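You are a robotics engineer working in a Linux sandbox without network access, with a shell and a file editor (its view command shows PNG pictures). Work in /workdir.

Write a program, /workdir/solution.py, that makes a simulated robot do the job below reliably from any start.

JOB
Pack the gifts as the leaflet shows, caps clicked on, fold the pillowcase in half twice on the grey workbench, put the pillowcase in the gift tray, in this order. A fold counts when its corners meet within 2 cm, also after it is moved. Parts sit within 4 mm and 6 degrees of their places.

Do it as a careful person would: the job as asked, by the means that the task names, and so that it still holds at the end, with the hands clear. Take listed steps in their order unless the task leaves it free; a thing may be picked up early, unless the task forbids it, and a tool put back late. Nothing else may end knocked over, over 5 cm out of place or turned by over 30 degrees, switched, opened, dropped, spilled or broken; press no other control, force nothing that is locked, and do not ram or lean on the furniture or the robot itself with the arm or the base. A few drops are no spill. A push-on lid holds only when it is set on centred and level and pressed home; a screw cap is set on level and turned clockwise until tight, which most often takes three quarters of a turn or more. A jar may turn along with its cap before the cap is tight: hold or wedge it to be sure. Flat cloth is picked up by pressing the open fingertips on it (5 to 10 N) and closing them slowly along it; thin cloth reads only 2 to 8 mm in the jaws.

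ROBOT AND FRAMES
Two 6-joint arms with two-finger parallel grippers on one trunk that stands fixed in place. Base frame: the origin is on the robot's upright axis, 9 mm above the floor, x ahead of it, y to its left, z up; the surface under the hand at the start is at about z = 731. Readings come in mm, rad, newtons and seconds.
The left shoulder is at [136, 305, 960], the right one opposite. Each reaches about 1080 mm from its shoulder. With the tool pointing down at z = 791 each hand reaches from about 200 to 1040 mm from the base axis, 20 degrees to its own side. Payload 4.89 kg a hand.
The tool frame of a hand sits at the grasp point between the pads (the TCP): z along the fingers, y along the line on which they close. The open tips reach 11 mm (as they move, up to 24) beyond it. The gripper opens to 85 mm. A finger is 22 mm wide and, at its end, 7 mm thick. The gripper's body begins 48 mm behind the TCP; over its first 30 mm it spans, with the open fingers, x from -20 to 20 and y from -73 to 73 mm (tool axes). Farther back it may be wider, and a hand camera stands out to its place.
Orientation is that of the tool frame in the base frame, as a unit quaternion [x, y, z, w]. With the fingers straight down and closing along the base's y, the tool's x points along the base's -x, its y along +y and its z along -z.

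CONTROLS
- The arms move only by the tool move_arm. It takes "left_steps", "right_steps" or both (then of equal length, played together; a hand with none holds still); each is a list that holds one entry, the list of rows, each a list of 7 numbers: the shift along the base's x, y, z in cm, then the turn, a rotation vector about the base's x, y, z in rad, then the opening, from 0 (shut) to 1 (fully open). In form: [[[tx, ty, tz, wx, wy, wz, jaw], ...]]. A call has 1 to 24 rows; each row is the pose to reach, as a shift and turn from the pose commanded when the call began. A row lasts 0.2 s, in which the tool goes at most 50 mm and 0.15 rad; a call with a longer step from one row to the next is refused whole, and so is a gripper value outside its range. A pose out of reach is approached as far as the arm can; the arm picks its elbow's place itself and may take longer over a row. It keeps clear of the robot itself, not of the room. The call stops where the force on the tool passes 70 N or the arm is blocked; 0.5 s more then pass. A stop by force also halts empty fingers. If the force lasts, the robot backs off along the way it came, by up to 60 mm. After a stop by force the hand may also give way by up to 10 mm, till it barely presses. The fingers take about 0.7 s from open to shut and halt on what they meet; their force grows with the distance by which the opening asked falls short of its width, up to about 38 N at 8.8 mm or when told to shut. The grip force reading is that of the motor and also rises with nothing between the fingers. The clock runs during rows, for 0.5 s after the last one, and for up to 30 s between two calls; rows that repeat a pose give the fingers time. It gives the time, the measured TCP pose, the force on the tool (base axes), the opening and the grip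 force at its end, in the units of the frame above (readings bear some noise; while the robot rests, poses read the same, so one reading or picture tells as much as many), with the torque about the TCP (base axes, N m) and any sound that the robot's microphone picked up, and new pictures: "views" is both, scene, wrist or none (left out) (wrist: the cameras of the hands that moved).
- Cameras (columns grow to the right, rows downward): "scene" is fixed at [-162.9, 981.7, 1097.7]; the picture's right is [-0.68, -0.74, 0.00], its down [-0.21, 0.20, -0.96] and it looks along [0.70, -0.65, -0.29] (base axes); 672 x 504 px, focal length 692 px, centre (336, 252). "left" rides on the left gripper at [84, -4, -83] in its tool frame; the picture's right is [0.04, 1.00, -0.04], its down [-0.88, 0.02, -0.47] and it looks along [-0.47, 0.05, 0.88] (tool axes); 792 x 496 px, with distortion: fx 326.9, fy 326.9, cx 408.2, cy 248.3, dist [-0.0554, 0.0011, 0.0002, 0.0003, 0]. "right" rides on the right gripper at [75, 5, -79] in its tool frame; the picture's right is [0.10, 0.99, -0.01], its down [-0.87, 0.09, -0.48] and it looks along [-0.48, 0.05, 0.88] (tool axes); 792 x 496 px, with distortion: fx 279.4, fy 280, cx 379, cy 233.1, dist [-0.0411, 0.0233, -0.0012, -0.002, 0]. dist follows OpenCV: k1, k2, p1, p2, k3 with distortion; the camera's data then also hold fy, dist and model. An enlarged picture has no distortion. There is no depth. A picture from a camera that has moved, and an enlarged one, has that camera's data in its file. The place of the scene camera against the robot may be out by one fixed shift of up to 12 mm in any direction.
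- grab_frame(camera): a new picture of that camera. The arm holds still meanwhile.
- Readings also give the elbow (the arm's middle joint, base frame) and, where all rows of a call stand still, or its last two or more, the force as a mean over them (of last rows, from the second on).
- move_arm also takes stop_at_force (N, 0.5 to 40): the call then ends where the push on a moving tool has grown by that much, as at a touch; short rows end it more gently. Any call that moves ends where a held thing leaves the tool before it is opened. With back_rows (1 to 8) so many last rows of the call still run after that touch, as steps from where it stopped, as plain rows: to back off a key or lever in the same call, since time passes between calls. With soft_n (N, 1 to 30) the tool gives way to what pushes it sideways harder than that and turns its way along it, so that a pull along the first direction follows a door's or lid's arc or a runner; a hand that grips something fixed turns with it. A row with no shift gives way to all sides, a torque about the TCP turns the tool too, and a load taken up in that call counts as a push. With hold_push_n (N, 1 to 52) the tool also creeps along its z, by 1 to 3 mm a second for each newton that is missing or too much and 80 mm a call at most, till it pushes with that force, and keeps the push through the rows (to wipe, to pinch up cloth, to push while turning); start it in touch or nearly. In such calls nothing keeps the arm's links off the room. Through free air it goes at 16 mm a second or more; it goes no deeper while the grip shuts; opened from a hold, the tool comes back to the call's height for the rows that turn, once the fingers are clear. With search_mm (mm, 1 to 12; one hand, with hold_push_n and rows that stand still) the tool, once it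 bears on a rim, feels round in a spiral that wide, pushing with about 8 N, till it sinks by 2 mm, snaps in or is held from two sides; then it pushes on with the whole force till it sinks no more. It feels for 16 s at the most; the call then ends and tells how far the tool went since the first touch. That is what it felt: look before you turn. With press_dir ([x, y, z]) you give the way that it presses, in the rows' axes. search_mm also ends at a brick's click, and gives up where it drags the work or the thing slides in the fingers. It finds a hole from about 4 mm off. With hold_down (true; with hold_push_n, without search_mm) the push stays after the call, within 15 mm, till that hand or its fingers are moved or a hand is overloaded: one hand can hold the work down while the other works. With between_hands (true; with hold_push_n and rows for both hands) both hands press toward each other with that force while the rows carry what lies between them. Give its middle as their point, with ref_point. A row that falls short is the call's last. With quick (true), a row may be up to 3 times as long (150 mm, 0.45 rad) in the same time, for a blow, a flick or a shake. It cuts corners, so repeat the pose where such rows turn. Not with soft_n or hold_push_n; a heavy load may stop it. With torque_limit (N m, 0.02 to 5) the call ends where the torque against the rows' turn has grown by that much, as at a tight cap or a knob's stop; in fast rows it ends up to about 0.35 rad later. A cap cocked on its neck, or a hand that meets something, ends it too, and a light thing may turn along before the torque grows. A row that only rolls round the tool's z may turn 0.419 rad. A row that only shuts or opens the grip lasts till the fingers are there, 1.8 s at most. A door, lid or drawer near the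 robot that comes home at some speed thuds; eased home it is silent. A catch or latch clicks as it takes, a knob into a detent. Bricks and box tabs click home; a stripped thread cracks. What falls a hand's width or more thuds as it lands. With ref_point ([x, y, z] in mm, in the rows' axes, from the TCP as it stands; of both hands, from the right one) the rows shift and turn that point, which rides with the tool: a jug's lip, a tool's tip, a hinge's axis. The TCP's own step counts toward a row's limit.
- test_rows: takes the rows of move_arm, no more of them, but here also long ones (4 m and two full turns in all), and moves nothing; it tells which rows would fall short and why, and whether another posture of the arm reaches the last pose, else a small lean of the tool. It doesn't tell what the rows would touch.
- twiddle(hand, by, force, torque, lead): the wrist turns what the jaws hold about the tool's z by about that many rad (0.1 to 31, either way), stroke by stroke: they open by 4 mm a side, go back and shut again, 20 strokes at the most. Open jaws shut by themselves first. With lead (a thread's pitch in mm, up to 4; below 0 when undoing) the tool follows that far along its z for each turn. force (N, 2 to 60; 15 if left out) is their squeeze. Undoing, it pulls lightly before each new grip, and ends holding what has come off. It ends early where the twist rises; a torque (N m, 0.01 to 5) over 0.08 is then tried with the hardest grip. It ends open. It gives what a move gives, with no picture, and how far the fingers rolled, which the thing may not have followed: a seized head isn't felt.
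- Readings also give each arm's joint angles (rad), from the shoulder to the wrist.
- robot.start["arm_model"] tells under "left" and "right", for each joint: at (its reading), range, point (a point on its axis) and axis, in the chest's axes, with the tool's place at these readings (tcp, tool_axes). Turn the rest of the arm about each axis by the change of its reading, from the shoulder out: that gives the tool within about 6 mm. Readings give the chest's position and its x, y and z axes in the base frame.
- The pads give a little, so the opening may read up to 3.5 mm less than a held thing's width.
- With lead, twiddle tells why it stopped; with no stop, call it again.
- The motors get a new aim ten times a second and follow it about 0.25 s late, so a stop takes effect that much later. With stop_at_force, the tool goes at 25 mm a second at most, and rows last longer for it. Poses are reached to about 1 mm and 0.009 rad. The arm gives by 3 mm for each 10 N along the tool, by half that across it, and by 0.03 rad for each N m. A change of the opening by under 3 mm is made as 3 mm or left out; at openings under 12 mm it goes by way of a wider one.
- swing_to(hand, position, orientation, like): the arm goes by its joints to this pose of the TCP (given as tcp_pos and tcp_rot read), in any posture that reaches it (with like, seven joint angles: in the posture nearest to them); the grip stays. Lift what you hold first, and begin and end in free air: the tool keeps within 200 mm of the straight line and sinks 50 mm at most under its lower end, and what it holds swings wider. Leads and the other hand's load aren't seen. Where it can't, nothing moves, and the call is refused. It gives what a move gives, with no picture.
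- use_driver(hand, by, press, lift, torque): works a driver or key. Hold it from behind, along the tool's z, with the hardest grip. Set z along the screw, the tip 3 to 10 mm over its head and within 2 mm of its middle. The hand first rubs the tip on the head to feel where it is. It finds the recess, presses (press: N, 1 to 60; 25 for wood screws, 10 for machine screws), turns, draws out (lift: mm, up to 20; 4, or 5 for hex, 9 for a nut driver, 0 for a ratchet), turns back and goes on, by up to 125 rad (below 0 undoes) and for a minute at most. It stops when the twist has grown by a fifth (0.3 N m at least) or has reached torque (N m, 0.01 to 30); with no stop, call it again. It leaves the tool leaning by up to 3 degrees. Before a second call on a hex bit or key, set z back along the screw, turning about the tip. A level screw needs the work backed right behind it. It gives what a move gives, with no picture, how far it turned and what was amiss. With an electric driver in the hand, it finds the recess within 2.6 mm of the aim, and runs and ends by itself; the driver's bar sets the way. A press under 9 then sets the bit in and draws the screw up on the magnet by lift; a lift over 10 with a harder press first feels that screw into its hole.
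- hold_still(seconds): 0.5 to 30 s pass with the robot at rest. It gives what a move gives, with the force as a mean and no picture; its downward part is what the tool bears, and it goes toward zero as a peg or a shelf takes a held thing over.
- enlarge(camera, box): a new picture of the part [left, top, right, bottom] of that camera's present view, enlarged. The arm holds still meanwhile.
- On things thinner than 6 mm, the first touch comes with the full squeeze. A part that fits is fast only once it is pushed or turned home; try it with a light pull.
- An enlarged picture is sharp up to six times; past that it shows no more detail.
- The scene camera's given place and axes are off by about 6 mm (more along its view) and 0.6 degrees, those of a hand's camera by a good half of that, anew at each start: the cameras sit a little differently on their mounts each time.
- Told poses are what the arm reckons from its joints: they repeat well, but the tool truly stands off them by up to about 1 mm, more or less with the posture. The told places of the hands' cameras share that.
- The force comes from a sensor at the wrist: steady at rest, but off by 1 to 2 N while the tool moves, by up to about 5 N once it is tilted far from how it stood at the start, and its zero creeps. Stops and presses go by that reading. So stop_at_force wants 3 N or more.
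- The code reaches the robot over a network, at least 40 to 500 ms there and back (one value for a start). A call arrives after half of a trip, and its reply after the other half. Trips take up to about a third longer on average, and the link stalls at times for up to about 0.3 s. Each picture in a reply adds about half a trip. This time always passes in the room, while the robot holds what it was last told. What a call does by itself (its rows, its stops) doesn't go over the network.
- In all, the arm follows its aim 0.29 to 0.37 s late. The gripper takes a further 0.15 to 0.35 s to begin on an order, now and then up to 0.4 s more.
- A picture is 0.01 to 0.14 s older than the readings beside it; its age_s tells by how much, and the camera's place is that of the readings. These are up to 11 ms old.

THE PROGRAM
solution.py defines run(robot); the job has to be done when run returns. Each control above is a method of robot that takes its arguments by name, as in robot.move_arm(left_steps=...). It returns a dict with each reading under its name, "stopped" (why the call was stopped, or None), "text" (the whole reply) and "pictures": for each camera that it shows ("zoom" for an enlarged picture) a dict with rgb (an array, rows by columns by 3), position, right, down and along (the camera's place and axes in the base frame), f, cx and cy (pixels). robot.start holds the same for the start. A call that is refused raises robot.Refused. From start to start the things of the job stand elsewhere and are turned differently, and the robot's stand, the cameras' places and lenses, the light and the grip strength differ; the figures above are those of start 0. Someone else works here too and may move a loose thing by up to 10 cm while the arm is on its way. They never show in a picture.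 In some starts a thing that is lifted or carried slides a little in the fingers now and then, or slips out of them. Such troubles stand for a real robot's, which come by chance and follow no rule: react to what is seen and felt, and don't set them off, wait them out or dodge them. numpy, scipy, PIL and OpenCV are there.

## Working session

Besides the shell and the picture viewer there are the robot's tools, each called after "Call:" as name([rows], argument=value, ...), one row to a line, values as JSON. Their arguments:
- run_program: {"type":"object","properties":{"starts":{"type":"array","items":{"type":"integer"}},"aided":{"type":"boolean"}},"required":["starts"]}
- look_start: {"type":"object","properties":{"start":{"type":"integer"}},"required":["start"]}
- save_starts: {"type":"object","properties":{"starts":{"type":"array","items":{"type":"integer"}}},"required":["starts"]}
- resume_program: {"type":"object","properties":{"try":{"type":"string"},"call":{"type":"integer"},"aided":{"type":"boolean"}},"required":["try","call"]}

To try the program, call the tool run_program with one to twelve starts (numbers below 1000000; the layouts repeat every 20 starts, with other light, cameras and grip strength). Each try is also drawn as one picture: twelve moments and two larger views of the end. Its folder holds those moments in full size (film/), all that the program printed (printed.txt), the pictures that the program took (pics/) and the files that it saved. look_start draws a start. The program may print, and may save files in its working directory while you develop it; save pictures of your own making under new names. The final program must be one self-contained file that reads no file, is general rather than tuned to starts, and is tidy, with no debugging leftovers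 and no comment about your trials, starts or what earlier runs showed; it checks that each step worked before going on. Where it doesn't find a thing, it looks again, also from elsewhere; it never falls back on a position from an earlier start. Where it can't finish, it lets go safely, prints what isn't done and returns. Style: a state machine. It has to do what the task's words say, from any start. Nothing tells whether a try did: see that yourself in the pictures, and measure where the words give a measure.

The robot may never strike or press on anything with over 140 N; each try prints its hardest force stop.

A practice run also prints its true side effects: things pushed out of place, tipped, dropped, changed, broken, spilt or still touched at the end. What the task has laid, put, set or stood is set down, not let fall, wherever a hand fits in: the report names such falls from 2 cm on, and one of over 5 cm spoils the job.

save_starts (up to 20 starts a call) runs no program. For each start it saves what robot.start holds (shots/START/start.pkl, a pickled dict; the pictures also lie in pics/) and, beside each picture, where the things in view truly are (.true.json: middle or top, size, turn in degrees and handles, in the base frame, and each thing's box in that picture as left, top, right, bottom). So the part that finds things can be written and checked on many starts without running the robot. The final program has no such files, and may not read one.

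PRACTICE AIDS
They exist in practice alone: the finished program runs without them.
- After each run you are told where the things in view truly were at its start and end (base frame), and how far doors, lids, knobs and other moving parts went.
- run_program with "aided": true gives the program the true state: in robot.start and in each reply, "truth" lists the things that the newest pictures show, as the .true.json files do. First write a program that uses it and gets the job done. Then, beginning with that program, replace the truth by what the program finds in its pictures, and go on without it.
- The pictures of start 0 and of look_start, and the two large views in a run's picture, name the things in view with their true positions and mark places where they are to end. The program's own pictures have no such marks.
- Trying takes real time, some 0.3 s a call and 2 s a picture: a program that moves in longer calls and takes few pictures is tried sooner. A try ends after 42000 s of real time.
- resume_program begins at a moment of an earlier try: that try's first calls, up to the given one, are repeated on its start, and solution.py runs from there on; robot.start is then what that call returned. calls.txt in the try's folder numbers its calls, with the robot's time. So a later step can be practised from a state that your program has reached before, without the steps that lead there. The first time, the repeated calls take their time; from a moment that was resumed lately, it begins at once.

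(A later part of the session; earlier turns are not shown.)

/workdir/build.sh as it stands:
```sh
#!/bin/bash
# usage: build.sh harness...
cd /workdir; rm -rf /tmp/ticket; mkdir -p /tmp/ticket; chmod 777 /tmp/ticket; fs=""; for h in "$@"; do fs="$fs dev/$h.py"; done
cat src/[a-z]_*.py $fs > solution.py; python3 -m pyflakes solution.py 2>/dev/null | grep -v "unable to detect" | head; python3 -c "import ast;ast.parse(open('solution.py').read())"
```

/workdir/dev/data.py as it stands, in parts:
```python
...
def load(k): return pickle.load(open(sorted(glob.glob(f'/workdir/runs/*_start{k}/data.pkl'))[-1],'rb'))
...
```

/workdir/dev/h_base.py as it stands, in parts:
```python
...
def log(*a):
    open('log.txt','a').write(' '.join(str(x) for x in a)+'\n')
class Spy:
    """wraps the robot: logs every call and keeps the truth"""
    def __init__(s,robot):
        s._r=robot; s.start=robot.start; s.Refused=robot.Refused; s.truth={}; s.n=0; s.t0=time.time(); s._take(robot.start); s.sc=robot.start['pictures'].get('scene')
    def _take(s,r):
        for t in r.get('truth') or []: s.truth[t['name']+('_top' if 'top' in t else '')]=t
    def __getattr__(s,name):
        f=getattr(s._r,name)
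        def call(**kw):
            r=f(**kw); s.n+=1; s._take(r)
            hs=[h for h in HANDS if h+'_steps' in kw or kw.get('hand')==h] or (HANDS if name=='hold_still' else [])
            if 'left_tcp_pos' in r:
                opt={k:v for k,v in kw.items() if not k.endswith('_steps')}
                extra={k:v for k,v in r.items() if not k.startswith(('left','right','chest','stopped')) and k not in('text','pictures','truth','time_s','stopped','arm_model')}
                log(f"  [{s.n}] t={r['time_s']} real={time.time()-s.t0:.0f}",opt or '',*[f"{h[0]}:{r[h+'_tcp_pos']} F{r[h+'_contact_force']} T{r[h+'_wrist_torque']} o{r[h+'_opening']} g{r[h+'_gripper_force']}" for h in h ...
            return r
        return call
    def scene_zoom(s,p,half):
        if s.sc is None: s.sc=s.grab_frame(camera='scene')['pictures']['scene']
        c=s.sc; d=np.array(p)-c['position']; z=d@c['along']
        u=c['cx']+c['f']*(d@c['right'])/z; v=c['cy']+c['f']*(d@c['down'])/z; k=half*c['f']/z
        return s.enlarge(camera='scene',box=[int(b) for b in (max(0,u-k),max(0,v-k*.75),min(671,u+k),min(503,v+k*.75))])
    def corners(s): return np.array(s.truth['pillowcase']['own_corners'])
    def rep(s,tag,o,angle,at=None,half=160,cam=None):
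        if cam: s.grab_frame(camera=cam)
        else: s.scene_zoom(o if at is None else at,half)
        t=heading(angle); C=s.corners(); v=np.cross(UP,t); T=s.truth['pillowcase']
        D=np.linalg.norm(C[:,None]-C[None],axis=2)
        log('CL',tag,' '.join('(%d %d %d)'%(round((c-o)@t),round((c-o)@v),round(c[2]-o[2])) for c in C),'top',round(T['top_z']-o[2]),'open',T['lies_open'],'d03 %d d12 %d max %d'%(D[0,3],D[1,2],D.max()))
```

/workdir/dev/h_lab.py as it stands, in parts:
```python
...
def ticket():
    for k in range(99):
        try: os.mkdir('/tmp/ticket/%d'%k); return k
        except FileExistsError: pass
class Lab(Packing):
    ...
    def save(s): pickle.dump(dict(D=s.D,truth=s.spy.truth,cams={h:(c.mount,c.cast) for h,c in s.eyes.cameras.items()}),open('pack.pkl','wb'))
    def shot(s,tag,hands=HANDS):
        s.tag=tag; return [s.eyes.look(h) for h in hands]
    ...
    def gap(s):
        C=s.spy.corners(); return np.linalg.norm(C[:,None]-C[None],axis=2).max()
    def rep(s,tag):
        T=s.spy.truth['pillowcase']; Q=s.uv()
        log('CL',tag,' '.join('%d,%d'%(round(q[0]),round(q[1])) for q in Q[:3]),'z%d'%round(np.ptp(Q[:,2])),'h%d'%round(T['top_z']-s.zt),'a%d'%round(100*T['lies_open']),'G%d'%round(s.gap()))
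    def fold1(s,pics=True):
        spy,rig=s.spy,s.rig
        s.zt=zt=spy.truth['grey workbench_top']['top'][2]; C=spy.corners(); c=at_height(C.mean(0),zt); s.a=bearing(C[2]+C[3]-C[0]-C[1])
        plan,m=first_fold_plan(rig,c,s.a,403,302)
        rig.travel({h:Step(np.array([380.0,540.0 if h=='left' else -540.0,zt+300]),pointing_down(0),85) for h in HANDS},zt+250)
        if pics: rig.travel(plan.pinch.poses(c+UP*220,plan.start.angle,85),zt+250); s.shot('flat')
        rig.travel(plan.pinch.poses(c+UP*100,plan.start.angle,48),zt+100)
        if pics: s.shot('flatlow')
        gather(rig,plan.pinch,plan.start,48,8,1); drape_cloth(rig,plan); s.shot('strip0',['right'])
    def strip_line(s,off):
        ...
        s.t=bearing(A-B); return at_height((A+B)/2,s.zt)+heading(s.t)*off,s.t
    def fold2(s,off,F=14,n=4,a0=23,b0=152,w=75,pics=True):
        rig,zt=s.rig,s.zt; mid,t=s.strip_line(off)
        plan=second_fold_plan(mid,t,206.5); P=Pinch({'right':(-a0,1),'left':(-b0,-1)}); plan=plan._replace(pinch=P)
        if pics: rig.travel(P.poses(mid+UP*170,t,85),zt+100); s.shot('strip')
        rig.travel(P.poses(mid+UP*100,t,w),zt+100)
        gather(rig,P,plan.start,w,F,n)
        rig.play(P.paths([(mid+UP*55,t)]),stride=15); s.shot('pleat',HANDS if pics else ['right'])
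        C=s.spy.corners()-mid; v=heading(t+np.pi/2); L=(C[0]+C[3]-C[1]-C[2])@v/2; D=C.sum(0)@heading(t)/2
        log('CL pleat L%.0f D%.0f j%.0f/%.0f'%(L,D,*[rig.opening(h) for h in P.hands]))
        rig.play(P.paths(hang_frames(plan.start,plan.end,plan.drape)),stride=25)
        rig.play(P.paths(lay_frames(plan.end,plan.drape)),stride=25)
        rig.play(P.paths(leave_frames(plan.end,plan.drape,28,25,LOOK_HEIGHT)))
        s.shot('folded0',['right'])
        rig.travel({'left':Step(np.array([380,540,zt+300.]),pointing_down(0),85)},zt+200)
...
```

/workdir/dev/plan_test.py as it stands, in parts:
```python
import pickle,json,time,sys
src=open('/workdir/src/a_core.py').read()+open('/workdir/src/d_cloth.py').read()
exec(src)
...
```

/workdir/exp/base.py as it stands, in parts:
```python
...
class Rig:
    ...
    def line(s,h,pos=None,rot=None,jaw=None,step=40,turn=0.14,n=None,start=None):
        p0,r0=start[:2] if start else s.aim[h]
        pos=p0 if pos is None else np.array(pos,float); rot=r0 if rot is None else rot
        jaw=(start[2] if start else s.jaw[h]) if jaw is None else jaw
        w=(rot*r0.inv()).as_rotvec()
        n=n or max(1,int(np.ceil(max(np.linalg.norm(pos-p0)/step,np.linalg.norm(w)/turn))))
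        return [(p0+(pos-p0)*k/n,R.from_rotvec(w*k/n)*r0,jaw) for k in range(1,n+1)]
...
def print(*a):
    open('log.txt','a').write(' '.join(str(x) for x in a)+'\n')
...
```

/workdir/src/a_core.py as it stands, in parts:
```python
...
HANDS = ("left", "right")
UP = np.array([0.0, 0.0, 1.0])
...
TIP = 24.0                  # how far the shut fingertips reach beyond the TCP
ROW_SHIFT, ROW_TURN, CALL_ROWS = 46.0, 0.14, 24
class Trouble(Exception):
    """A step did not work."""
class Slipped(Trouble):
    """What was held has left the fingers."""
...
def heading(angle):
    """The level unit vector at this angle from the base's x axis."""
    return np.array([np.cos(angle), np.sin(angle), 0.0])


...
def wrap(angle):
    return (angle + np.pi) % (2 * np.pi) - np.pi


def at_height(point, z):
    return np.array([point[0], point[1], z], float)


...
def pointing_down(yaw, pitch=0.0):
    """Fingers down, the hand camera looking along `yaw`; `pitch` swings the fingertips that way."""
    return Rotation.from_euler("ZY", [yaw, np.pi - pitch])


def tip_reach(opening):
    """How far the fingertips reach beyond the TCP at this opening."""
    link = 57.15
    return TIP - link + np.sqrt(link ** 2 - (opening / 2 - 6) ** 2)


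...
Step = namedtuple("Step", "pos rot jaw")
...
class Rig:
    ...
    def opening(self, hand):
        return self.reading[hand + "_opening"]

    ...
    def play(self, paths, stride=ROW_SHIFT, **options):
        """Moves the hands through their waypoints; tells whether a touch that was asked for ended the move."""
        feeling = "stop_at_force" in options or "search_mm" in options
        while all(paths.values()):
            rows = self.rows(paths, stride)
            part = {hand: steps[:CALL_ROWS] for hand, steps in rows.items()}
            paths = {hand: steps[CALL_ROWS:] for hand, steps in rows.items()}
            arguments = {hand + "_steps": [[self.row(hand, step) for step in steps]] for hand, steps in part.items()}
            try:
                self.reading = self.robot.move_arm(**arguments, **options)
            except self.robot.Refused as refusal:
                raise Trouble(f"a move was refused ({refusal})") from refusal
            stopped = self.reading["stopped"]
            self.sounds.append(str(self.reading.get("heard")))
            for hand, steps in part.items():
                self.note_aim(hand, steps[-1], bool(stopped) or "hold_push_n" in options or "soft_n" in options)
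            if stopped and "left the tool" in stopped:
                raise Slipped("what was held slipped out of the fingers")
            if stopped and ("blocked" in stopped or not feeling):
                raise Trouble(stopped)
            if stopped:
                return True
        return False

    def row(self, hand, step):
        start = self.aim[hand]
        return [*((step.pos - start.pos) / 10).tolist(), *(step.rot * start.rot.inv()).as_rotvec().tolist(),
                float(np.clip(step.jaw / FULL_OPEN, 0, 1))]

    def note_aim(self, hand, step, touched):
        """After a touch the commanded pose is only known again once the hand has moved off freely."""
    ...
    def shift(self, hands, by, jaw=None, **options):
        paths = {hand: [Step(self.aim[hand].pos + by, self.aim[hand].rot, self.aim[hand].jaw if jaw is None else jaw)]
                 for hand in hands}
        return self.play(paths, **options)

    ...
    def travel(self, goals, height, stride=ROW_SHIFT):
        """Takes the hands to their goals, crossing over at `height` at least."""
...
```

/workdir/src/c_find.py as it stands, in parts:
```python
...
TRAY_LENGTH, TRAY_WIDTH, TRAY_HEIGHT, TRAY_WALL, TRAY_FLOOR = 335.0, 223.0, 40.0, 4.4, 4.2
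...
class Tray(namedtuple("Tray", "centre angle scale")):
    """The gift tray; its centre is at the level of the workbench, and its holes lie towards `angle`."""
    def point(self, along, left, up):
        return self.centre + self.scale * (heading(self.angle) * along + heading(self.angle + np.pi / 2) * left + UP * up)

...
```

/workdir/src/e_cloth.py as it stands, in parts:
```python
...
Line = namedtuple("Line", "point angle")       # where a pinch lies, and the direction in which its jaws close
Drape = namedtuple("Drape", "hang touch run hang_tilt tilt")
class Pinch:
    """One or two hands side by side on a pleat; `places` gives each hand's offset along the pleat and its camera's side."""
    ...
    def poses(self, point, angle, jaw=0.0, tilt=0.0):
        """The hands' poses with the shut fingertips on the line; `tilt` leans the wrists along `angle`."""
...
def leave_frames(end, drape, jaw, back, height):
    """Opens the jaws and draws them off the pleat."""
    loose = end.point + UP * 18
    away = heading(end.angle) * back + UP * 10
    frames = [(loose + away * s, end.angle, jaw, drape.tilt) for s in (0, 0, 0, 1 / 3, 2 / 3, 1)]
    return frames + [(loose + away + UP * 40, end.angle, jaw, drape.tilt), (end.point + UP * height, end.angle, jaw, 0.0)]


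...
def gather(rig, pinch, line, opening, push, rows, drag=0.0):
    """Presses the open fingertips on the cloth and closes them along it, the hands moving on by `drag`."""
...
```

```bash
cd /workdir && python3 - <<'E'
import re
p='src/a_core.py'; s=open(p).read()
old=s[s.index('        feeling = "stop_at_force" in options'):s.index('    def row(self, hand, step):')]
new='''        feeling = "stop_at_force" in options or "search_mm" in options
        rows_left = np.inf
        while all(paths.values()):
            rows = self.rows(paths, stride)
            rows_left, rows_before = max(map(len, rows.values())), rows_left
            if rows_left >= rows_before:
                raise Trouble("the arm does not get any farther")
            part = {hand: steps[:CALL_ROWS] for hand, steps in rows.items()}
            paths = {hand: steps[CALL_ROWS:] for hand, steps in rows.items()}
            arguments = {hand + "_steps": [[self.row(hand, step) for step in steps]] for hand, steps in part.items()}
            try:
                self.reading = self.robot.move_arm(**arguments, **options)
            except self.robot.Refused as refusal:
                raise Trouble(f"a move was refused ({refusal})") from refusal
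            stopped = self.reading["stopped"]
            self.sounds.append(str(self.reading.get("heard")))
            for hand, steps in part.items():
                self.note_aim(hand, steps[-1], bool(stopped) or "hold_push_n" in options or "soft_n" in options)
            if stopped and "left the tool" in stopped:
                raise Slipped("what was held slipped out of the fingers")
            if stopped and ("blocked" in stopped or not feeling):
                raise Trouble(stopped)
            if stopped:
                return True
        return False

'''
s=s.replace(old,new); open(p,'w').write(s)
p='dev/h_base.py'; s=open(p).read()
s=s.replace("class Spy:","class Watchdog(BaseException): pass\nLIMIT=1500\nclass Spy:")
s=s.replace("            r=f(**kw); s.n+=1","            if time.time()-s.t0>LIMIT or s.n>1500: log('CL WATCHDOG'); raise Watchdog()\n            r=f(**kw); s.n+=1; s.last=r")
open(p,'w').write(s)
E
rm -rf runs/033_start2/.link runs/033_start12/.link
grep -B1 -A8 '^CL m' runs/033_start7/log.txt | cut -c1-250; grep -B1 -A8 '^CL m' runs/033_start9/log.txt | cut -c1-250;  sed -n 36,46p runs/033_start7/calls.txt | cut -c1-400
```

```text
CL slid 11,-1 16,-4 0,7 z8 h39 a27 G19
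CL m261
  [43] t=124.5 real=320  r:[429.9, 30.0, 868.1] F[2.3, 0.0, 0.9] T[-0.02, 0.26, 0.0] o69.9 g0.0  
  [44] t=127.0 real=321  r:[399.8, 35.4, 746.2] F[2.2, 0.4, 0.9] T[-0.05, 0.28, -0.04] o69.9 g0.0  
  [45] t=128.4 real=322 {'stop_at_force': 8} r:[407.3, 34.2, 747.0] F[2.1, 0.0, 0.6] T[-0.03, 0.24, 0.0] o69.9 g0.1  
  [46] t=130.1 real=323  r:[407.3, 34.2, 747.0] F[2.3, -0.3, 1.0] T[0.01, 0.28, 0.03] o55.9 g0.0  
CL grip55.9 11,-1 16,-4 0,7 z8 h39 a27 G19
  [48] t=136.5 real=328  r:[567.2, -284.5, 951.0] F[-0.5, 1.0, 0.5] T[-0.17, -0.01, -0.11] o0.0 g22.5  
  [49] t=137.8 real=329  r:[571.2, -315.8, 951.3] F[-0.8, 0.4, 0.2] T[-0.11, -0.04, -0.11] o0.0 g22.1  
CL hang 1,11 3,16 -7,0 z8 h39 a27 G19
CL slid 10,-6 7,0 1,1 z17 h37 a25 G18
CL m286
  [41] t=117.9 real=326  r:[441.7, 31.6, 869.4] F[0.4, 0.6, -2.4] T[-0.13, -0.24, -0.05] o70.7 g0.2  
  [42] t=120.3 real=327  r:[413.2, 39.9, 744.2] F[0.3, 0.6, -2.8] T[-0.15, -0.29, -0.04] o70.7 g0.0  
  [43] t=124.4 real=334 {'stop_at_force': 8} r:[492.0, 17.9, 754.0] F[0.4, 0.8, -2.9] T[-0.18, -0.27, -0.09] o70.7 g0.0  
  [44] t=127.2 real=347  r:[474.0, 23.0, 769.3] F[-0.3, 1.2, -1.3] T[-0.17, -0.35, -0.08] o6.8 g16.2  
CL grip6.8 16,-12 7,-12 3,-13 z26 h37 a22 G29
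  [46] t=133.0 real=378  r:[579.9, -357.3, 992.1] F[0.5, 0.9, -3.1] T[-0.17, -0.25, -0.08] o6.8 g15.1  
  [47] t=135.0 real=389  r:[581.3, -507.4, 993.7] F[0.4, 0.5, -3.5] T[-0.15, -0.31, -0.06] o6.8 g14.9  
CL hang 15,-12 4,-8 -3,-16 z35 h259 a12 G38
36 105.0 s grab_frame
37 110.0 s move_arm
38 113.5 s move_arm
39 115.8 s move_arm
40 119.1 s move_arm
41 120.8 s move_arm
42 121.1 s grab_frame
43 124.5 s move_arm
44 127.0 s move_arm
45 128.4 s move_arm
46 130.1 s move_arm
```

View /workdir/runs/033_start7/film.png

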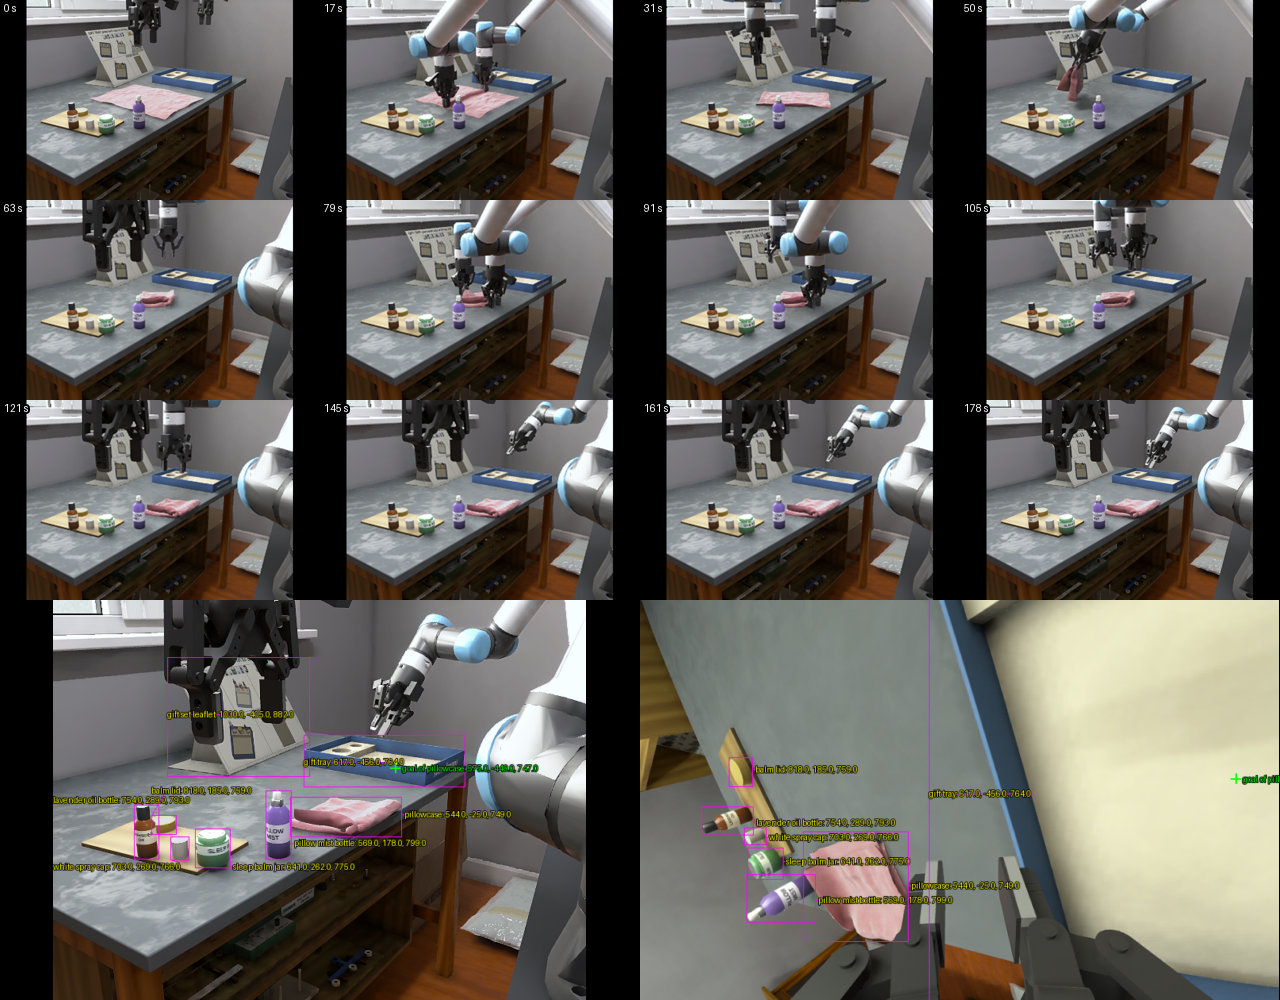

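```bash
cd /workdir && cat > dev/h_map.py <<'E'
def run(robot):
    s=Lab(robot); rig=s.rig; zt=740
    rig.travel({h:Step(np.array([380.0,540.0 if h=='left' else -540.0,zt+300]),pointing_down(0),85) for h in HANDS},zt+250)
    rig.travel({'right':Step(np.array([560,-100,1000.]),pointing_down(np.pi*0.9,0.5),85)},1000); s.shot('back',['right'])
    first=True
    for side in (1,-1):
      P=Pinch({'right':(0,side)})
      for az in (0,.5):
       for tilt in (.5,.8,1.1):
        rig.travel(P.poses(np.array([560,-150,900.]),np.pi+az,40,tilt),950)
        out=[]
        for y in (50,-50,-150,-250):
            xs=np.arange(500,180,-20)
            rows=[rig.row('right',P.poses(np.array([x,y,zt+10.]),np.pi+az,40,tilt)['right']) for x in xs]
            r=s.spy.test_rows(right_steps=[rows])
            log('CL',side,az,tilt,y,r['text'][:330].replace('\n',' '))
            if first: log({k:v for k,v in r.items() if k!='truth'}); first=False
E
./build.sh h_base h_lab h_map
```

```text
(no output)
```

Call:
run_program(starts=[2], aided=true)

```text
start 2: the program ran to its end; ended at 63 s after 65 calls; force stops 0; side effects: none; picture: runs/034_start2/film.png
truly, at the start (base frame, mm): pillow mist bottle middle [635.0, 298.0, 797.0], turned -36.0 degrees; sleep balm jar middle [423.0, 363.0, 765.0], turned 90.0 degrees; lavender oil bottle middle [471.0, 255.0, 786.0], turned 107.0 degrees; white spray cap middle [612.0, 198.0, 761.0], turned 61.0 degrees; balm lid middle [395.0, 218.0, 755.0], turned -38.0 degrees; pillowcase middle [519.0, -63.0, 740.0], its own corners [[335.0, 120.0, 740.0], [295.0, -179.0, 740.0], [694.0, -237.0, 741.0], [734.0, 61.0, 740.0]], 100% lying open; grey workbench top [688.0, -114.0, 739.0], turned -97.0 degrees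; gift tray top [415.0, -418.0, 743.0], turned -97.0 degrees; gift set leaflet middle [905.0, -176.0, 870.0], turned -117.0 degrees; small gift board middle [497.0, 267.0, 743.0], turned -97.0 degrees; gift tray middle [453.0, -423.0, 758.0], turned -97.0 degrees
truly, at the end (base frame, mm): pillow mist bottle middle [635.0, 298.0, 797.0], turned -36.0 degrees; sleep balm jar middle [423.0, 363.0, 765.0], turned 90.0 degrees; lavender oil bottle middle [471.0, 255.0, 786.0], turned 107.0 degrees; white spray cap middle [612.0, 198.0, 761.0], turned 61.0 degrees; balm lid middle [395.0, 218.0, 755.0], turned -38.0 degrees; pillowcase middle [519.0, -63.0, 740.0], its own corners [[335.0, 120.0, 740.0], [295.0, -179.0, 740.0], [694.0, -237.0, 741.0], [734.0, 61.0, 740.0]], 100% lying open; grey workbench top [688.0, -114.0, 739.0], turned -97.0 degrees; gift tray top [415.0, -418.0, 743.0], turned -97.0 degrees; gift tray middle [453.0, -423.0, 758.0], turned -97.0 degrees; gift set leaflet middle [905.0, -176.0, 870.0], turned -117.0 degrees; small gift board middle [497.0, 267.0, 743.0], turned -97.0 degrees
```

```bash
cd /workdir; grep -v '^  \[' runs/034_start2/log.txt | head -4 | cut -c1-1500; grep '^CL' runs/034_start2/log.txt | cut -c1-200; ls runs/034_start2/pics
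```

```text
CL 1 0 0.5 50 right hand would fall short: row 13, 14, 15, 16 (row 13: the arm would meet the robot's body; short by 5.0 mm and 0.0 rad; no clear posture reaches the last pose from here)
{'stopped': None, 'text': "right hand would fall short: row 13, 14, 15, 16 (row 13: the arm would meet the robot's body; short by 5.0 mm and 0.0 rad; no clear posture reaches the last pose from here)", 'right hand would fall short': "row 13, 14, 15, 16 (row 13: the arm would meet the robot's body; short by 5.0 mm and 0.0 rad; no clear posture reaches the last pose from here)", 'pictures': {}}
CL 1 0 0.5 -50 right hand would fall short: row 13, 14, 15, 16 (row 13: the arm would meet the robot's body; short by 5.0 mm and 0.0 rad; no clear posture reaches the last pose from here)
CL 1 0 0.5 -150 right hand would fall short: row 13, 14, 15, 16 (row 13: the arm would meet the robot's body; short by 5.0 mm and 0.0 rad; no clear posture reaches the last pose from here)
CL 1 0 0.5 50 right hand would fall short: row 13, 14, 15, 16 (row 13: the arm would meet the robot's body; short by 5.0 mm and 0.0 rad; no clear posture reaches the last pose from here)
CL 1 0 0.5 -50 right hand would fall short: row 13, 14, 15, 16 (row 13: the arm would meet the robot's body; short by 5.0 mm and 0.0 rad; no clear posture reaches the last pose from here)
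CL 1 0 0.5 -150 right hand would fall short: row 13, 14, 15, 16 (row 13: the arm would meet the robot's body; short by 5.0 mm and 0.0 rad; no clear posture reaches the last pose from here)
CL 1 0 0.5 -250 right hand would fall short: row 7, 8, 9, 10, 11, 12, 13, 14, 15, 16 (row 7: the arm would meet the robot's body; short by 16.0 mm and 0.0 rad; no clear posture reaches the last pose f
CL 1 0 0.8 50 right hand would fall short: row 13, 14, 15, 16 (row 13: the arm would meet the robot's body; short by 23.0 mm and 0.0 rad; no clear posture reaches the last pose from here)
CL 1 0 0.8 -50 right hand would fall short: row 13, 14, 15, 16 (row 13: the arm would meet the robot's body; short by 23.0 mm and 0.0 rad; no clear posture reaches the last pose from here)
CL 1 0 0.8 -150 right hand would fall short: row 11, 12, 13, 14, 15, 16 (row 11: the arm would meet the robot's body; short by 14.0 mm and 0.0 rad; no clear posture reaches the last pose from here)
CL 1 0 0.8 -250 right hand would fall short: row 4, 5, 6, 7, 8, 9, 10, 11, 12, 13, 14, 15, 16 (row 4: the arm would meet the robot's body; short by 15.0 mm and 0.0 rad; no clear posture reaches the la
CL 1 0 1.1 50 right hand would fall short: row 2, 3, 4, 5, 6, 7, 8, 9, 10, 11, 12, 13, 14, 15, 16 (row 2: the arm would meet the robot's body; short by 11.0 mm and 0.0 rad; no clear posture reaches th
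CL 1 0 1.1 -50 right hand would fall short: row 2, 3, 4, 5, 6, 7, 8, 9, 10, 11, 12, 13, 14, 15, 16 (row 2: the arm would meet the robot's body; short by 15.0 mm and 0.0 rad; no clear posture reaches t
CL 1 0 1.1 -150 right hand would fall short: row 2, 3, 4, 5, 6, 7, 8, 9, 10, 11, 12, 13, 14, 15, 16 (row 2: the arm would meet the robot's body; short by 18.0 mm and 0.0 rad; no clear posture reaches 
CL 1 0 1.1 -250 right hand would fall short: row 1, 2, 3, 4, 5, 6, 7, 8, 9, 10, 11, 12, 13, 14, 15, 16 (row 1: joint 4 at its end (1 is at the shoulder); short by 11.0 mm and 0.0 rad; no clear posture
CL 1 0.5 0.5 50 right hand would fall short: row 14, 15, 16 (row 14: the arm would meet the robot's body; short by 18.0 mm and 0.0 rad; no clear posture reaches the last pose from here)
CL 1 0.5 0.5 -50 right hand would fall short: row 14, 15, 16 (row 14: the arm would meet the robot's body; short by 18.0 mm and 0.0 rad; no clear posture reaches the last pose from here)
CL 1 0.5 0.5 -150 right hand would fall short: row 10, 11, 12, 13, 14, 15, 16 (row 10: the arm would meet the robot's body; short by 21.0 mm and 0.0 rad; no clear posture reaches the last pose from he
CL 1 0.5 0.5 -250 right hand would fall short: row 5, 6, 7, 8, 9, 10, 11, 12, 13, 14, 15, 16 (row 5: the arm would meet the robot's body; short by 4.0 mm and 0.0 rad; no clear posture reaches the last
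CL 1 0.5 0.8 50 right hand would fall short: row 13, 14, 15, 16 (row 13: the arm would meet the robot's body; short by 14.0 mm and 0.0 rad; no clear posture reaches the last pose from here)
CL 1 0.5 0.8 -50 right hand would fall short: row 11, 12, 13, 14, 15, 16 (row 11: the arm would meet the robot's body; short by 8.0 mm and 0.0 rad; no clear posture reaches the last pose from here)
CL 1 0.5 0.8 -150 right hand would fall short: row 5, 6, 7, 8, 9, 10, 11, 12, 13, 14, 15, 16 (row 5: the arm would meet the robot's body; short by 4.0 mm and 0.0 rad; no clear posture reaches the last
CL 1 0.5 0.8 -250 right hand would fall short: row 2, 3, 4, 5, 6, 7, 8, 9, 10, 11, 12, 13, 14, 15, 16 (row 2: the arm would meet the robot's body; short by 11.0 mm and 0.0 rad; no clear posture reache
CL 1 0.5 1.1 50 right hand would fall short: row 4, 5, 6, 7, 8, 9, 10, 11, 12, 13, 14, 15, 16 (row 4: the arm would meet the robot's body; short by 15.0 mm and 0.0 rad; no clear posture reaches the la
CL 1 0.5 1.1 -50 right hand would fall short: row 3, 4, 5, 6, 7, 8, 9, 10, 11, 12, 13, 14, 15, 16 (row 3: the arm would meet the robot's body; short by 4.0 mm and 0.0 rad; no clear posture reaches the
CL 1 0.5 1.1 -150 right hand would fall short: row 2, 3, 4, 5, 6, 7, 8, 9, 10, 11, 12, 13, 14, 15, 16 (row 2: joint 4 at its end (1 is at the shoulder); short by 8.0 mm and 0.0 rad; no clear posture r
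CL 1 0.5 1.1 -250 right hand would fall short: row 1, 2, 3, 4, 5, 6, 7, 8, 9, 10, 11, 12, 13, 14, 15, 16 (row 1: the arm would meet the robot's body; short by 51.0 mm and 0.0 rad; no clear posture rea
CL -1 0 0.5 50 right hand would fall short: row 13, 14, 15, 16 (row 13: the arm would meet the robot's body; short by 5.0 mm and 0.0 rad; no clear posture reaches the last pose from here)
CL -1 0 0.5 -50 right hand would fall short: row 13, 14, 15, 16 (row 13: the arm would meet the robot's body; short by 5.0 mm and 0.0 rad; no clear posture reaches the last pose from here)
CL -1 0 0.5 -150 right hand would fall short: row 13, 14, 15, 16 (row 13: the arm would meet the robot's body; short by 5.0 mm and 0.0 rad; no clear posture reaches the last pose from here)
CL -1 0 0.5 -250 right hand would fall short: row 7, 8, 9, 10, 11, 12, 13, 14, 15, 16 (row 7: the arm would meet the robot's body; short by 16.0 mm and 0.0 rad; no clear posture reaches the last pose 
CL -1 0 0.8 50 right hand would fall short: row 13, 14, 15, 16 (row 13: the arm would meet the robot's body; short by 23.0 mm and 0.0 rad; no clear posture reaches the last pose from here)
CL -1 0 0.8 -50 right hand would fall short: row 13, 14, 15, 16 (row 13: the arm would meet the robot's body; short by 23.0 mm and 0.0 rad; no clear posture reaches the last pose from here)
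CL -1 0 0.8 -150 right hand would fall short: row 11, 12, 13, 14, 15, 16 (row 11: the arm would meet the robot's body; short by 14.0 mm and 0.0 rad; no clear posture reaches the last pose from here)
CL -1 0 0.8 -250 right hand would fall short: row 4, 5, 6, 7, 8, 9, 10, 11, 12, 13, 14, 15, 16 (row 4: the arm would meet the robot's body; short by 15.0 mm and 0.0 rad; no clear posture reaches the l
CL -1 0 1.1 50 right hand would fall short: row 2, 3, 4, 5, 6, 7, 8, 9, 10, 11, 12, 13, 14, 15, 16 (row 2: the arm would meet the robot's body; short by 11.0 mm and 0.0 rad; no clear posture reaches t
CL -1 0 1.1 -50 right hand would fall short: row 2, 3, 4, 5, 6, 7, 8, 9, 10, 11, 12, 13, 14, 15, 16 (row 2: the arm would meet the robot's body; short by 15.0 mm and 0.0 rad; no clear posture reaches 
CL -1 0 1.1 -150 right hand would fall short: row 2, 3, 4, 5, 6, 7, 8, 9, 10, 11, 12, 13, 14, 15, 16 (row 2: the arm would meet the robot's body; short by 18.0 mm and 0.0 rad; no clear posture reaches
CL -1 0 1.1 -250 right hand would fall short: row 1, 2, 3, 4, 5, 6, 7, 8, 9, 10, 11, 12, 13, 14, 15, 16 (row 1: joint 4 at its end (1 is at the shoulder); short by 11.0 mm and 0.0 rad; no clear postur
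CL -1 0.5 0.5 50 right hand would fall short: row 14, 15, 16 (row 14: the arm would meet the robot's body; short by 18.0 mm and 0.0 rad; no clear posture reaches the last pose from here)
CL -1 0.5 0.5 -50 right hand would fall short: row 14, 15, 16 (row 14: the arm would meet the robot's body; short by 18.0 mm and 0.0 rad; no clear posture reaches the last pose from here)
CL -1 0.5 0.5 -150 right hand would fall short: row 10, 11, 12, 13, 14, 15, 16 (row 10: the arm would meet the robot's body; short by 21.0 mm and 0.0 rad; no clear posture reaches the last pose from h
CL -1 0.5 0.5 -250 right hand would fall short: row 5, 6, 7, 8, 9, 10, 11, 12, 13, 14, 15, 16 (row 5: the arm would meet the robot's body; short by 5.0 mm and 0.0 rad; no clear posture reaches the las
CL -1 0.5 0.8 50 right hand would fall short: row 13, 14, 15, 16 (row 13: the arm would meet the robot's body; short by 14.0 mm and 0.0 rad; no clear posture reaches the last pose from here)
CL -1 0.5 0.8 -50 right hand would fall short: row 11, 12, 13, 14, 15, 16 (row 11: the arm would meet the robot's body; short by 9.0 mm and 0.0 rad; no clear posture reaches the last pose from here)
CL -1 0.5 0.8 -150 right hand would fall short: row 5, 6, 7, 8, 9, 10, 11, 12, 13, 14, 15, 16 (row 5: the arm would meet the robot's body; short by 4.0 mm and 0.0 rad; no clear posture reaches the las
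CL -1 0.5 0.8 -250 right hand would fall short: row 2, 3, 4, 5, 6, 7, 8, 9, 10, 11, 12, 13, 14, 15, 16 (row 2: the arm would meet the robot's body; short by 11.0 mm and 0.0 rad; no clear posture reach
CL -1 0.5 1.1 50 right hand would fall short: row 4, 5, 6, 7, 8, 9, 10, 11, 12, 13, 14, 15, 16 (row 4: the arm would meet the robot's body; short by 15.0 mm and 0.0 rad; no clear posture reaches the l
CL -1 0.5 1.1 -50 right hand would fall short: row 3, 4, 5, 6, 7, 8, 9, 10, 11, 12, 13, 14, 15, 16 (row 3: the arm would meet the robot's body; short by 4.0 mm and 0.0 rad; no clear posture reaches th
CL -1 0.5 1.1 -150 right hand would fall short: row 2, 3, 4, 5, 6, 7, 8, 9, 10, 11, 12, 13, 14, 15, 16 (row 2: joint 4 at its end (1 is at the shoulder); short by 9.0 mm and 0.0 rad; no clear posture 
CL -1 0.5 1.1 -250 right hand would fall short: row 1, 2, 3, 4, 5, 6, 7, 8, 9, 10, 11, 12, 13, 14, 15, 16 (row 1: the arm would meet the robot's body; short by 51.0 mm and 0.0 rad; no clear posture re
000_left.json
000_left.png
000_right.json
000_right.png
000_scene.json
000_scene.png
005_right.json
005_right.png
```

View /workdir/runs/034_start2/pics/005_right.png

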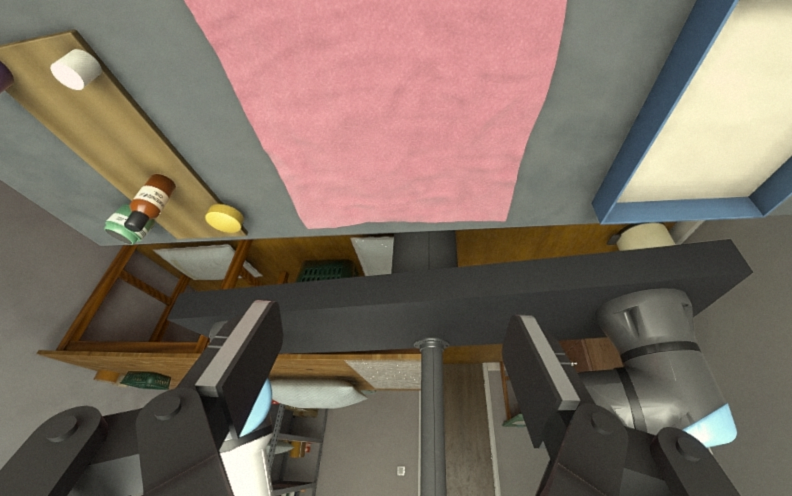

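```bash
cd /workdir && cat runs/033_start4/log.txt | cut -c1-300; grep -n "pleat" -B7 runs/033_start1/log.txt | cut -c1-260; python3 - <<'E'
import pickle
d=pickle.load(open('runs/033_start9/pack.pkl','rb'))
print(d['truth']['grey workbench_top']); print(d['truth']['gift tray_top']); print([ (x['tag'],x['truth']['pillowcase']) for x in d['D'] if x['tag']=='folded0'])
E
```

```text
CL 1 vp 30 45 0 crease 75
  [1] t=4.0 real=2  l:[380.5, 540.1, 1037.7] F[0.5, 0.0, 0.4] T[0.02, 0.06, 0.01] o85.3 g0.1 r:[379.5, -539.7, 1038.3] F[-0.1, 0.5, 0.1] T[-0.05, -0.01, 0.01] o85.3 g0.1  
  [2] t=7.9 real=7  l:[572.0, 175.9, 862.3] F[-0.3, 0.5, 0.9] T[-0.05, -0.05, 0.01] o48.4 g0.0 r:[571.3, -83.3, 862.0] F[-0.4, 0.2, 0.5] T[-0.03, -0.04, 0.02] o48.4 g0.1  
  [3] t=9.5 real=8  l:[572.3, 176.2, 770.9] F[-0.5, 0.3, 1.6] T[-0.04, -0.08, 0.03] o48.4 g0.1 r:[571.3, -83.5, 771.6] F[0.1, 0.2, 0.1] T[-0.05, 0.01, 0.01] o48.4 g0.1  
  [4] t=16.2 real=33 {'hold_push_n': 8} l:[571.9, 176.2, 762.8] F[-1.5, 0.3, 8.5] T[0.06, 0.0, 0.01] o0.0 g30.6 r:[571.6, -84.0, 763.4] F[-0.3, 0.6, 8.7] T[-0.13, 0.02, 0.01] o2.3 g14.5  
  [5] t=17.2 real=37  l:[572.0, 176.3, 766.5] F[-0.3, -0.3, 0.7] T[0.06, -0.06, 0.0] o0.0 g30.6 r:[571.4, -83.7, 766.2] F[-0.1, 0.1, 0.1] T[-0.03, 0.01, -0.02] o2.3 g14.4  
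  [6] t=22.1 real=56  l:[726.9, -54.1, 965.3] F[-0.1, -0.8, -0.4] T[0.08, -0.01, 0.04] o0.0 g30.6 r:[489.0, -158.6, 965.3] F[1.0, 1.6, -1.1] T[-0.22, 0.13, -0.01] o2.3 g14.5  
CL EXC Slipped('the pillowcase is not in the fingers') 1651
8-  [7] t=27.4 real=81  l:[690.4, 66.5, 765.2] F[-0.6, -0.9, 0.6] T[0.08, 0.18, -0.05] o2.8 g13.3 r:[450.0, -33.0, 765.1] F[1.2, 2.1, 0.5] T[-0.17, -0.03, -0.02] o2.5 g11.1  
9-  [8] t=30.4 real=87  l:[695.0, 57.0, 925.1] F[0.2, -0.2, -0.6] T[0.02, 0.05, -0.01] o27.6 g0.0 r:[453.9, -43.6, 924.8] F[0.2, 0.8, -0.9] T[-0.11, 0.03, -0.01] o28.5 g0.1  
10-  [10] t=34.5 real=90  l:[587.1, -20.1, 854.9] F[0.8, -0.1, 0.2] T[0.0, 0.15, -0.03] o75.3 g0.1 r:[637.6, -138.3, 854.7] F[0.1, 0.6, -0.2] T[-0.11, 0.03, 0.0] o74.7 g0.1  
11-  [11] t=36.1 real=91  l:[587.5, -19.8, 757.3] F[0.5, -0.2, 0.6] T[0.01, 0.07, -0.02] o75.3 g0.1 r:[638.0, -138.2, 757.6] F[-0.3, 0.3, 0.5] T[-0.05, -0.03, 0.01] o74.7 g0.1  
12-  [12] t=46.1 real=147 {'hold_push_n': 14} l:[588.4, -20.8, 756.4] F[0.7, -0.3, 14.2] T[0.1, 0.13, -0.01] o3.7 g18.2 r:[638.9, -137.9, 757.6] F[1.2, 1.9, 14.1] T[-0.09, 0.0, 0.02] o4.3 g40.8  
13-  [13] t=47.1 real=155  l:[586.4, -20.0, 759.5] F[1.7, -2.4, -0.1] T[0.02, 0.08, -0.03] o3.1 g17.6 r:[637.5, -138.1, 760.6] F[-0.5, 2.4, -0.8] T[0.0, 0.08, 0.01] o4.3 g41.1  
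14-  [14] t=48.6 real=166  l:[587.0, -19.6, 809.9] F[1.6, -3.1, -0.6] T[0.01, 0.07, -0.03] o3.1 g17.0 r:[637.5, -138.3, 809.8] F[-1.1, 2.8, -0.5] T[0.01, 0.03, 0.02] o4.3 g41.1  
15:CL pleat L-16 D5 j4/3
{'name': 'grey workbench', 'top': [850.0, -212.0, 744.0], 'size': [1190.0, 800.0], 'yaw': -104.0}
{'name': 'gift tray', 'top': [538.0, -478.0, 748.0], 'size': [227.0, 263.0], 'yaw': -104.0}
[('folded0', {'name': 'pillowcase', 'centre': [643.0, -146.0, 752.0], 'corners': [[744.0, -212.0, 746.0], [672.0, -30.0, 762.0], [558.0, -88.0, 782.0], [599.0, -265.0, 758.0]], 'top_z': 788.0, 'own_corners': [[744.0, -212.0, 746.0], [739.0, -217.0, 745.0], [732.0, -223.0, 745.0], [734.0, -217.0, 752.0]], 'lies_open': 0.26})]
```

```bash
cd /workdir && cat >> dev/h_lab.py <<'E'
def true_tray(s):
    tr=s.spy.truth['gift tray_top']; ta=np.radians(tr['yaw']); ta=s.a+wrap(4*(ta-s.a))/4; sc=tr['size'][1]/247
    return Tray(at_height(tr['top'],s.zt)+heading(ta)*39*sc,ta,sc)
def true_edge(s,y=0):
    b=s.spy.truth['grey workbench_top']; N=np.radians(b['yaw'])-np.pi/2; e=np.array(b['top'])+heading(N)*b['size'][1]/2; l=heading(N-np.pi/2)
    return Line(e+l*(y-e[1])/l[1],N)
def peek(s,tag):
    s.shot(tag,['right']); s.rep(tag)
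def outline(s,line):
    H=np.array(s.spy.truth['pillowcase']['corners'])-line.point; H=H@np.array([heading(line.angle),heading(line.angle+np.pi/2),UP]).T
    return '['+' '.join('%d,%d,%d'%tuple(h) for h in H[np.argsort(-H[:,0])[:3]])+']'
def sure_gather(s,P,line,w,F,n):
    for k in range(3):
        gather(s.rig,P,line,w,F,n)
        if min(s.rig.opening(h) for h in P.hands)>1: return
        log('CL miss'); s.rig.shift(P.hands,UP*5,w); s.rig.shift(P.hands,UP*40); line=line._replace(point=line.point+heading(line.angle)*1.5)
E
python3 - <<'E'
p='/workdir/dev/h_lab.py'; s=open(p).read()
s=s.replace("gather(rig,plan.pinch,plan.start,48,8,1); drape","sure_gather(s,plan.pinch,plan.start,48,8,1); drape")
s=s.replace("def fold2(s,off,F=14,n=4,a0=23,b0=152,w=75,pics=True):","def fold2(s,off,F=14,n=4,a0=23,b0=152,w=75,pics=True,end=None):")
s=s.replace("plan=plan._replace(pinch=P)\n","plan=plan._replace(pinch=P,end=end or plan.end)\n")
s=s.replace("j%.0f/%.0f'%(L,D,*[rig.opening(h) for h in P.hands]))","j%.0f/%.0f g%.0f/%.0f'%(L,D,*[rig.opening(h) for h in P.hands],*[rig.reading[h+'_gripper_force'] for h in P.hands])); s.t=plan.end.angle")
s=s.replace("'G%d'%round(s.gap()))","'G%d'%round(s.gap()))")
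open(p,'w').write(s)
E
cat > dev/h_k3.py <<'E'
def regrip(s,e,along,pin,tilt=.8,w=45):
    rig,zt,N=s.rig,s.zt,e.angle; out=heading(N); P=Pinch({'right':(0,1)})
    c=out*np.cos(tilt)-UP*np.sin(tilt); k=-out*np.sin(tilt)-UP*np.cos(tilt)
    p=e.point-heading(N+np.pi/2)*along+out*pin+UP*7
    def fr(q,j,tl=tilt): return (q+c*j/2+k*(TIP-tip_reach(j)),N,j,tl)
    rig.travel(P.poses(*fr(p+UP*120,w+20,.4)),zt+130)
    rig.play(P.paths([fr(p+UP*70+out*6,w+20),fr(p+UP*28,w+20)]),stride=20)
    rig.play(P.paths([fr(p,w)]),stride=5,stop_at_force=8); s.spy.scene_zoom(p,110)
    rig.play(P.paths([fr(p,j) for j in np.linspace(w,9,10)[1:]]+[(fr(p,9)[0]+UP*3,N,0,tilt)]*3))
    s.spy.scene_zoom(p,110); s.rep('grip%.1f/%d'%(rig.opening('right'),rig.reading['right_gripper_force']))
    return p
def to_tray(s,p,N,along,tilt0=.8,tilt=.5,H=175,run=110,dep=30):
    rig,zt=s.rig,s.zt; out=heading(N); P=Pinch({'right':(0,1)})
    tr=true_tray(s); sc=tr.scale
    E=Line(tr.point(-39,0,TRAY_FLOOR)+heading(tr.angle)*(97-along)+heading(tr.angle+np.pi/2)*(107*sc-18-146+dep),tr.angle-np.pi/2); o=heading(E.angle)
    beg=E.point-o*run+UP*H; top=p+UP*H-out*90; tn=wrap(E.angle-N)
    rig.play(P.paths([(p+UP*50-out*12,N,0,tilt0),(p+UP*100-out*40,N,0,tilt0)]+[(top+(beg-top)*k,N+tn*k,0,tilt) for k in np.linspace(0,1,5)]),stride=25); s.t+=tn
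    s.spy.scene_zoom(beg-UP*80,170); s.rep('hang')
    low=E.point+UP*14
    fr=[(beg-UP*45+(low-beg+UP*45)*k,E.angle,0,tilt) for k in np.linspace(0,1,16)]
    rig.play(P.paths(fr[:12])); rig.play(P.paths(fr[12:]),stride=6,stop_at_force=10); peek(s,'down')
    rig.play(P.paths(leave_frames(E,Drape(0,0,0,tilt,tilt),28,25,200)))
    peek(s,'tray'); s.spy.scene_zoom(E.point,160)
def run(robot):
    s=Lab(robot); rig=s.rig; i=ticket()
    e0=[0,10][i%2]; along=[65,85][i//2%2]; pin=[-6,0,-12][i//4]
    log('CL',e0,along,pin)
    try:
        s.fold1(False); e=true_edge(s,-80)
        s.fold2(-2,pics=False,end=e._replace(point=e.point+heading(e.angle)*e0)); s.rep('f2'+outline(s,e))
        p=regrip(s,e,along,pin); to_tray(s,p,e.angle,along)
    except Exception as e: log('CL EXC',repr(e)[:150],traceback.extract_tb(e.__traceback__)[1].lineno)
    finally: s.save()
E
./build.sh h_base h_lab h_k3
```

```text
(no output)
```

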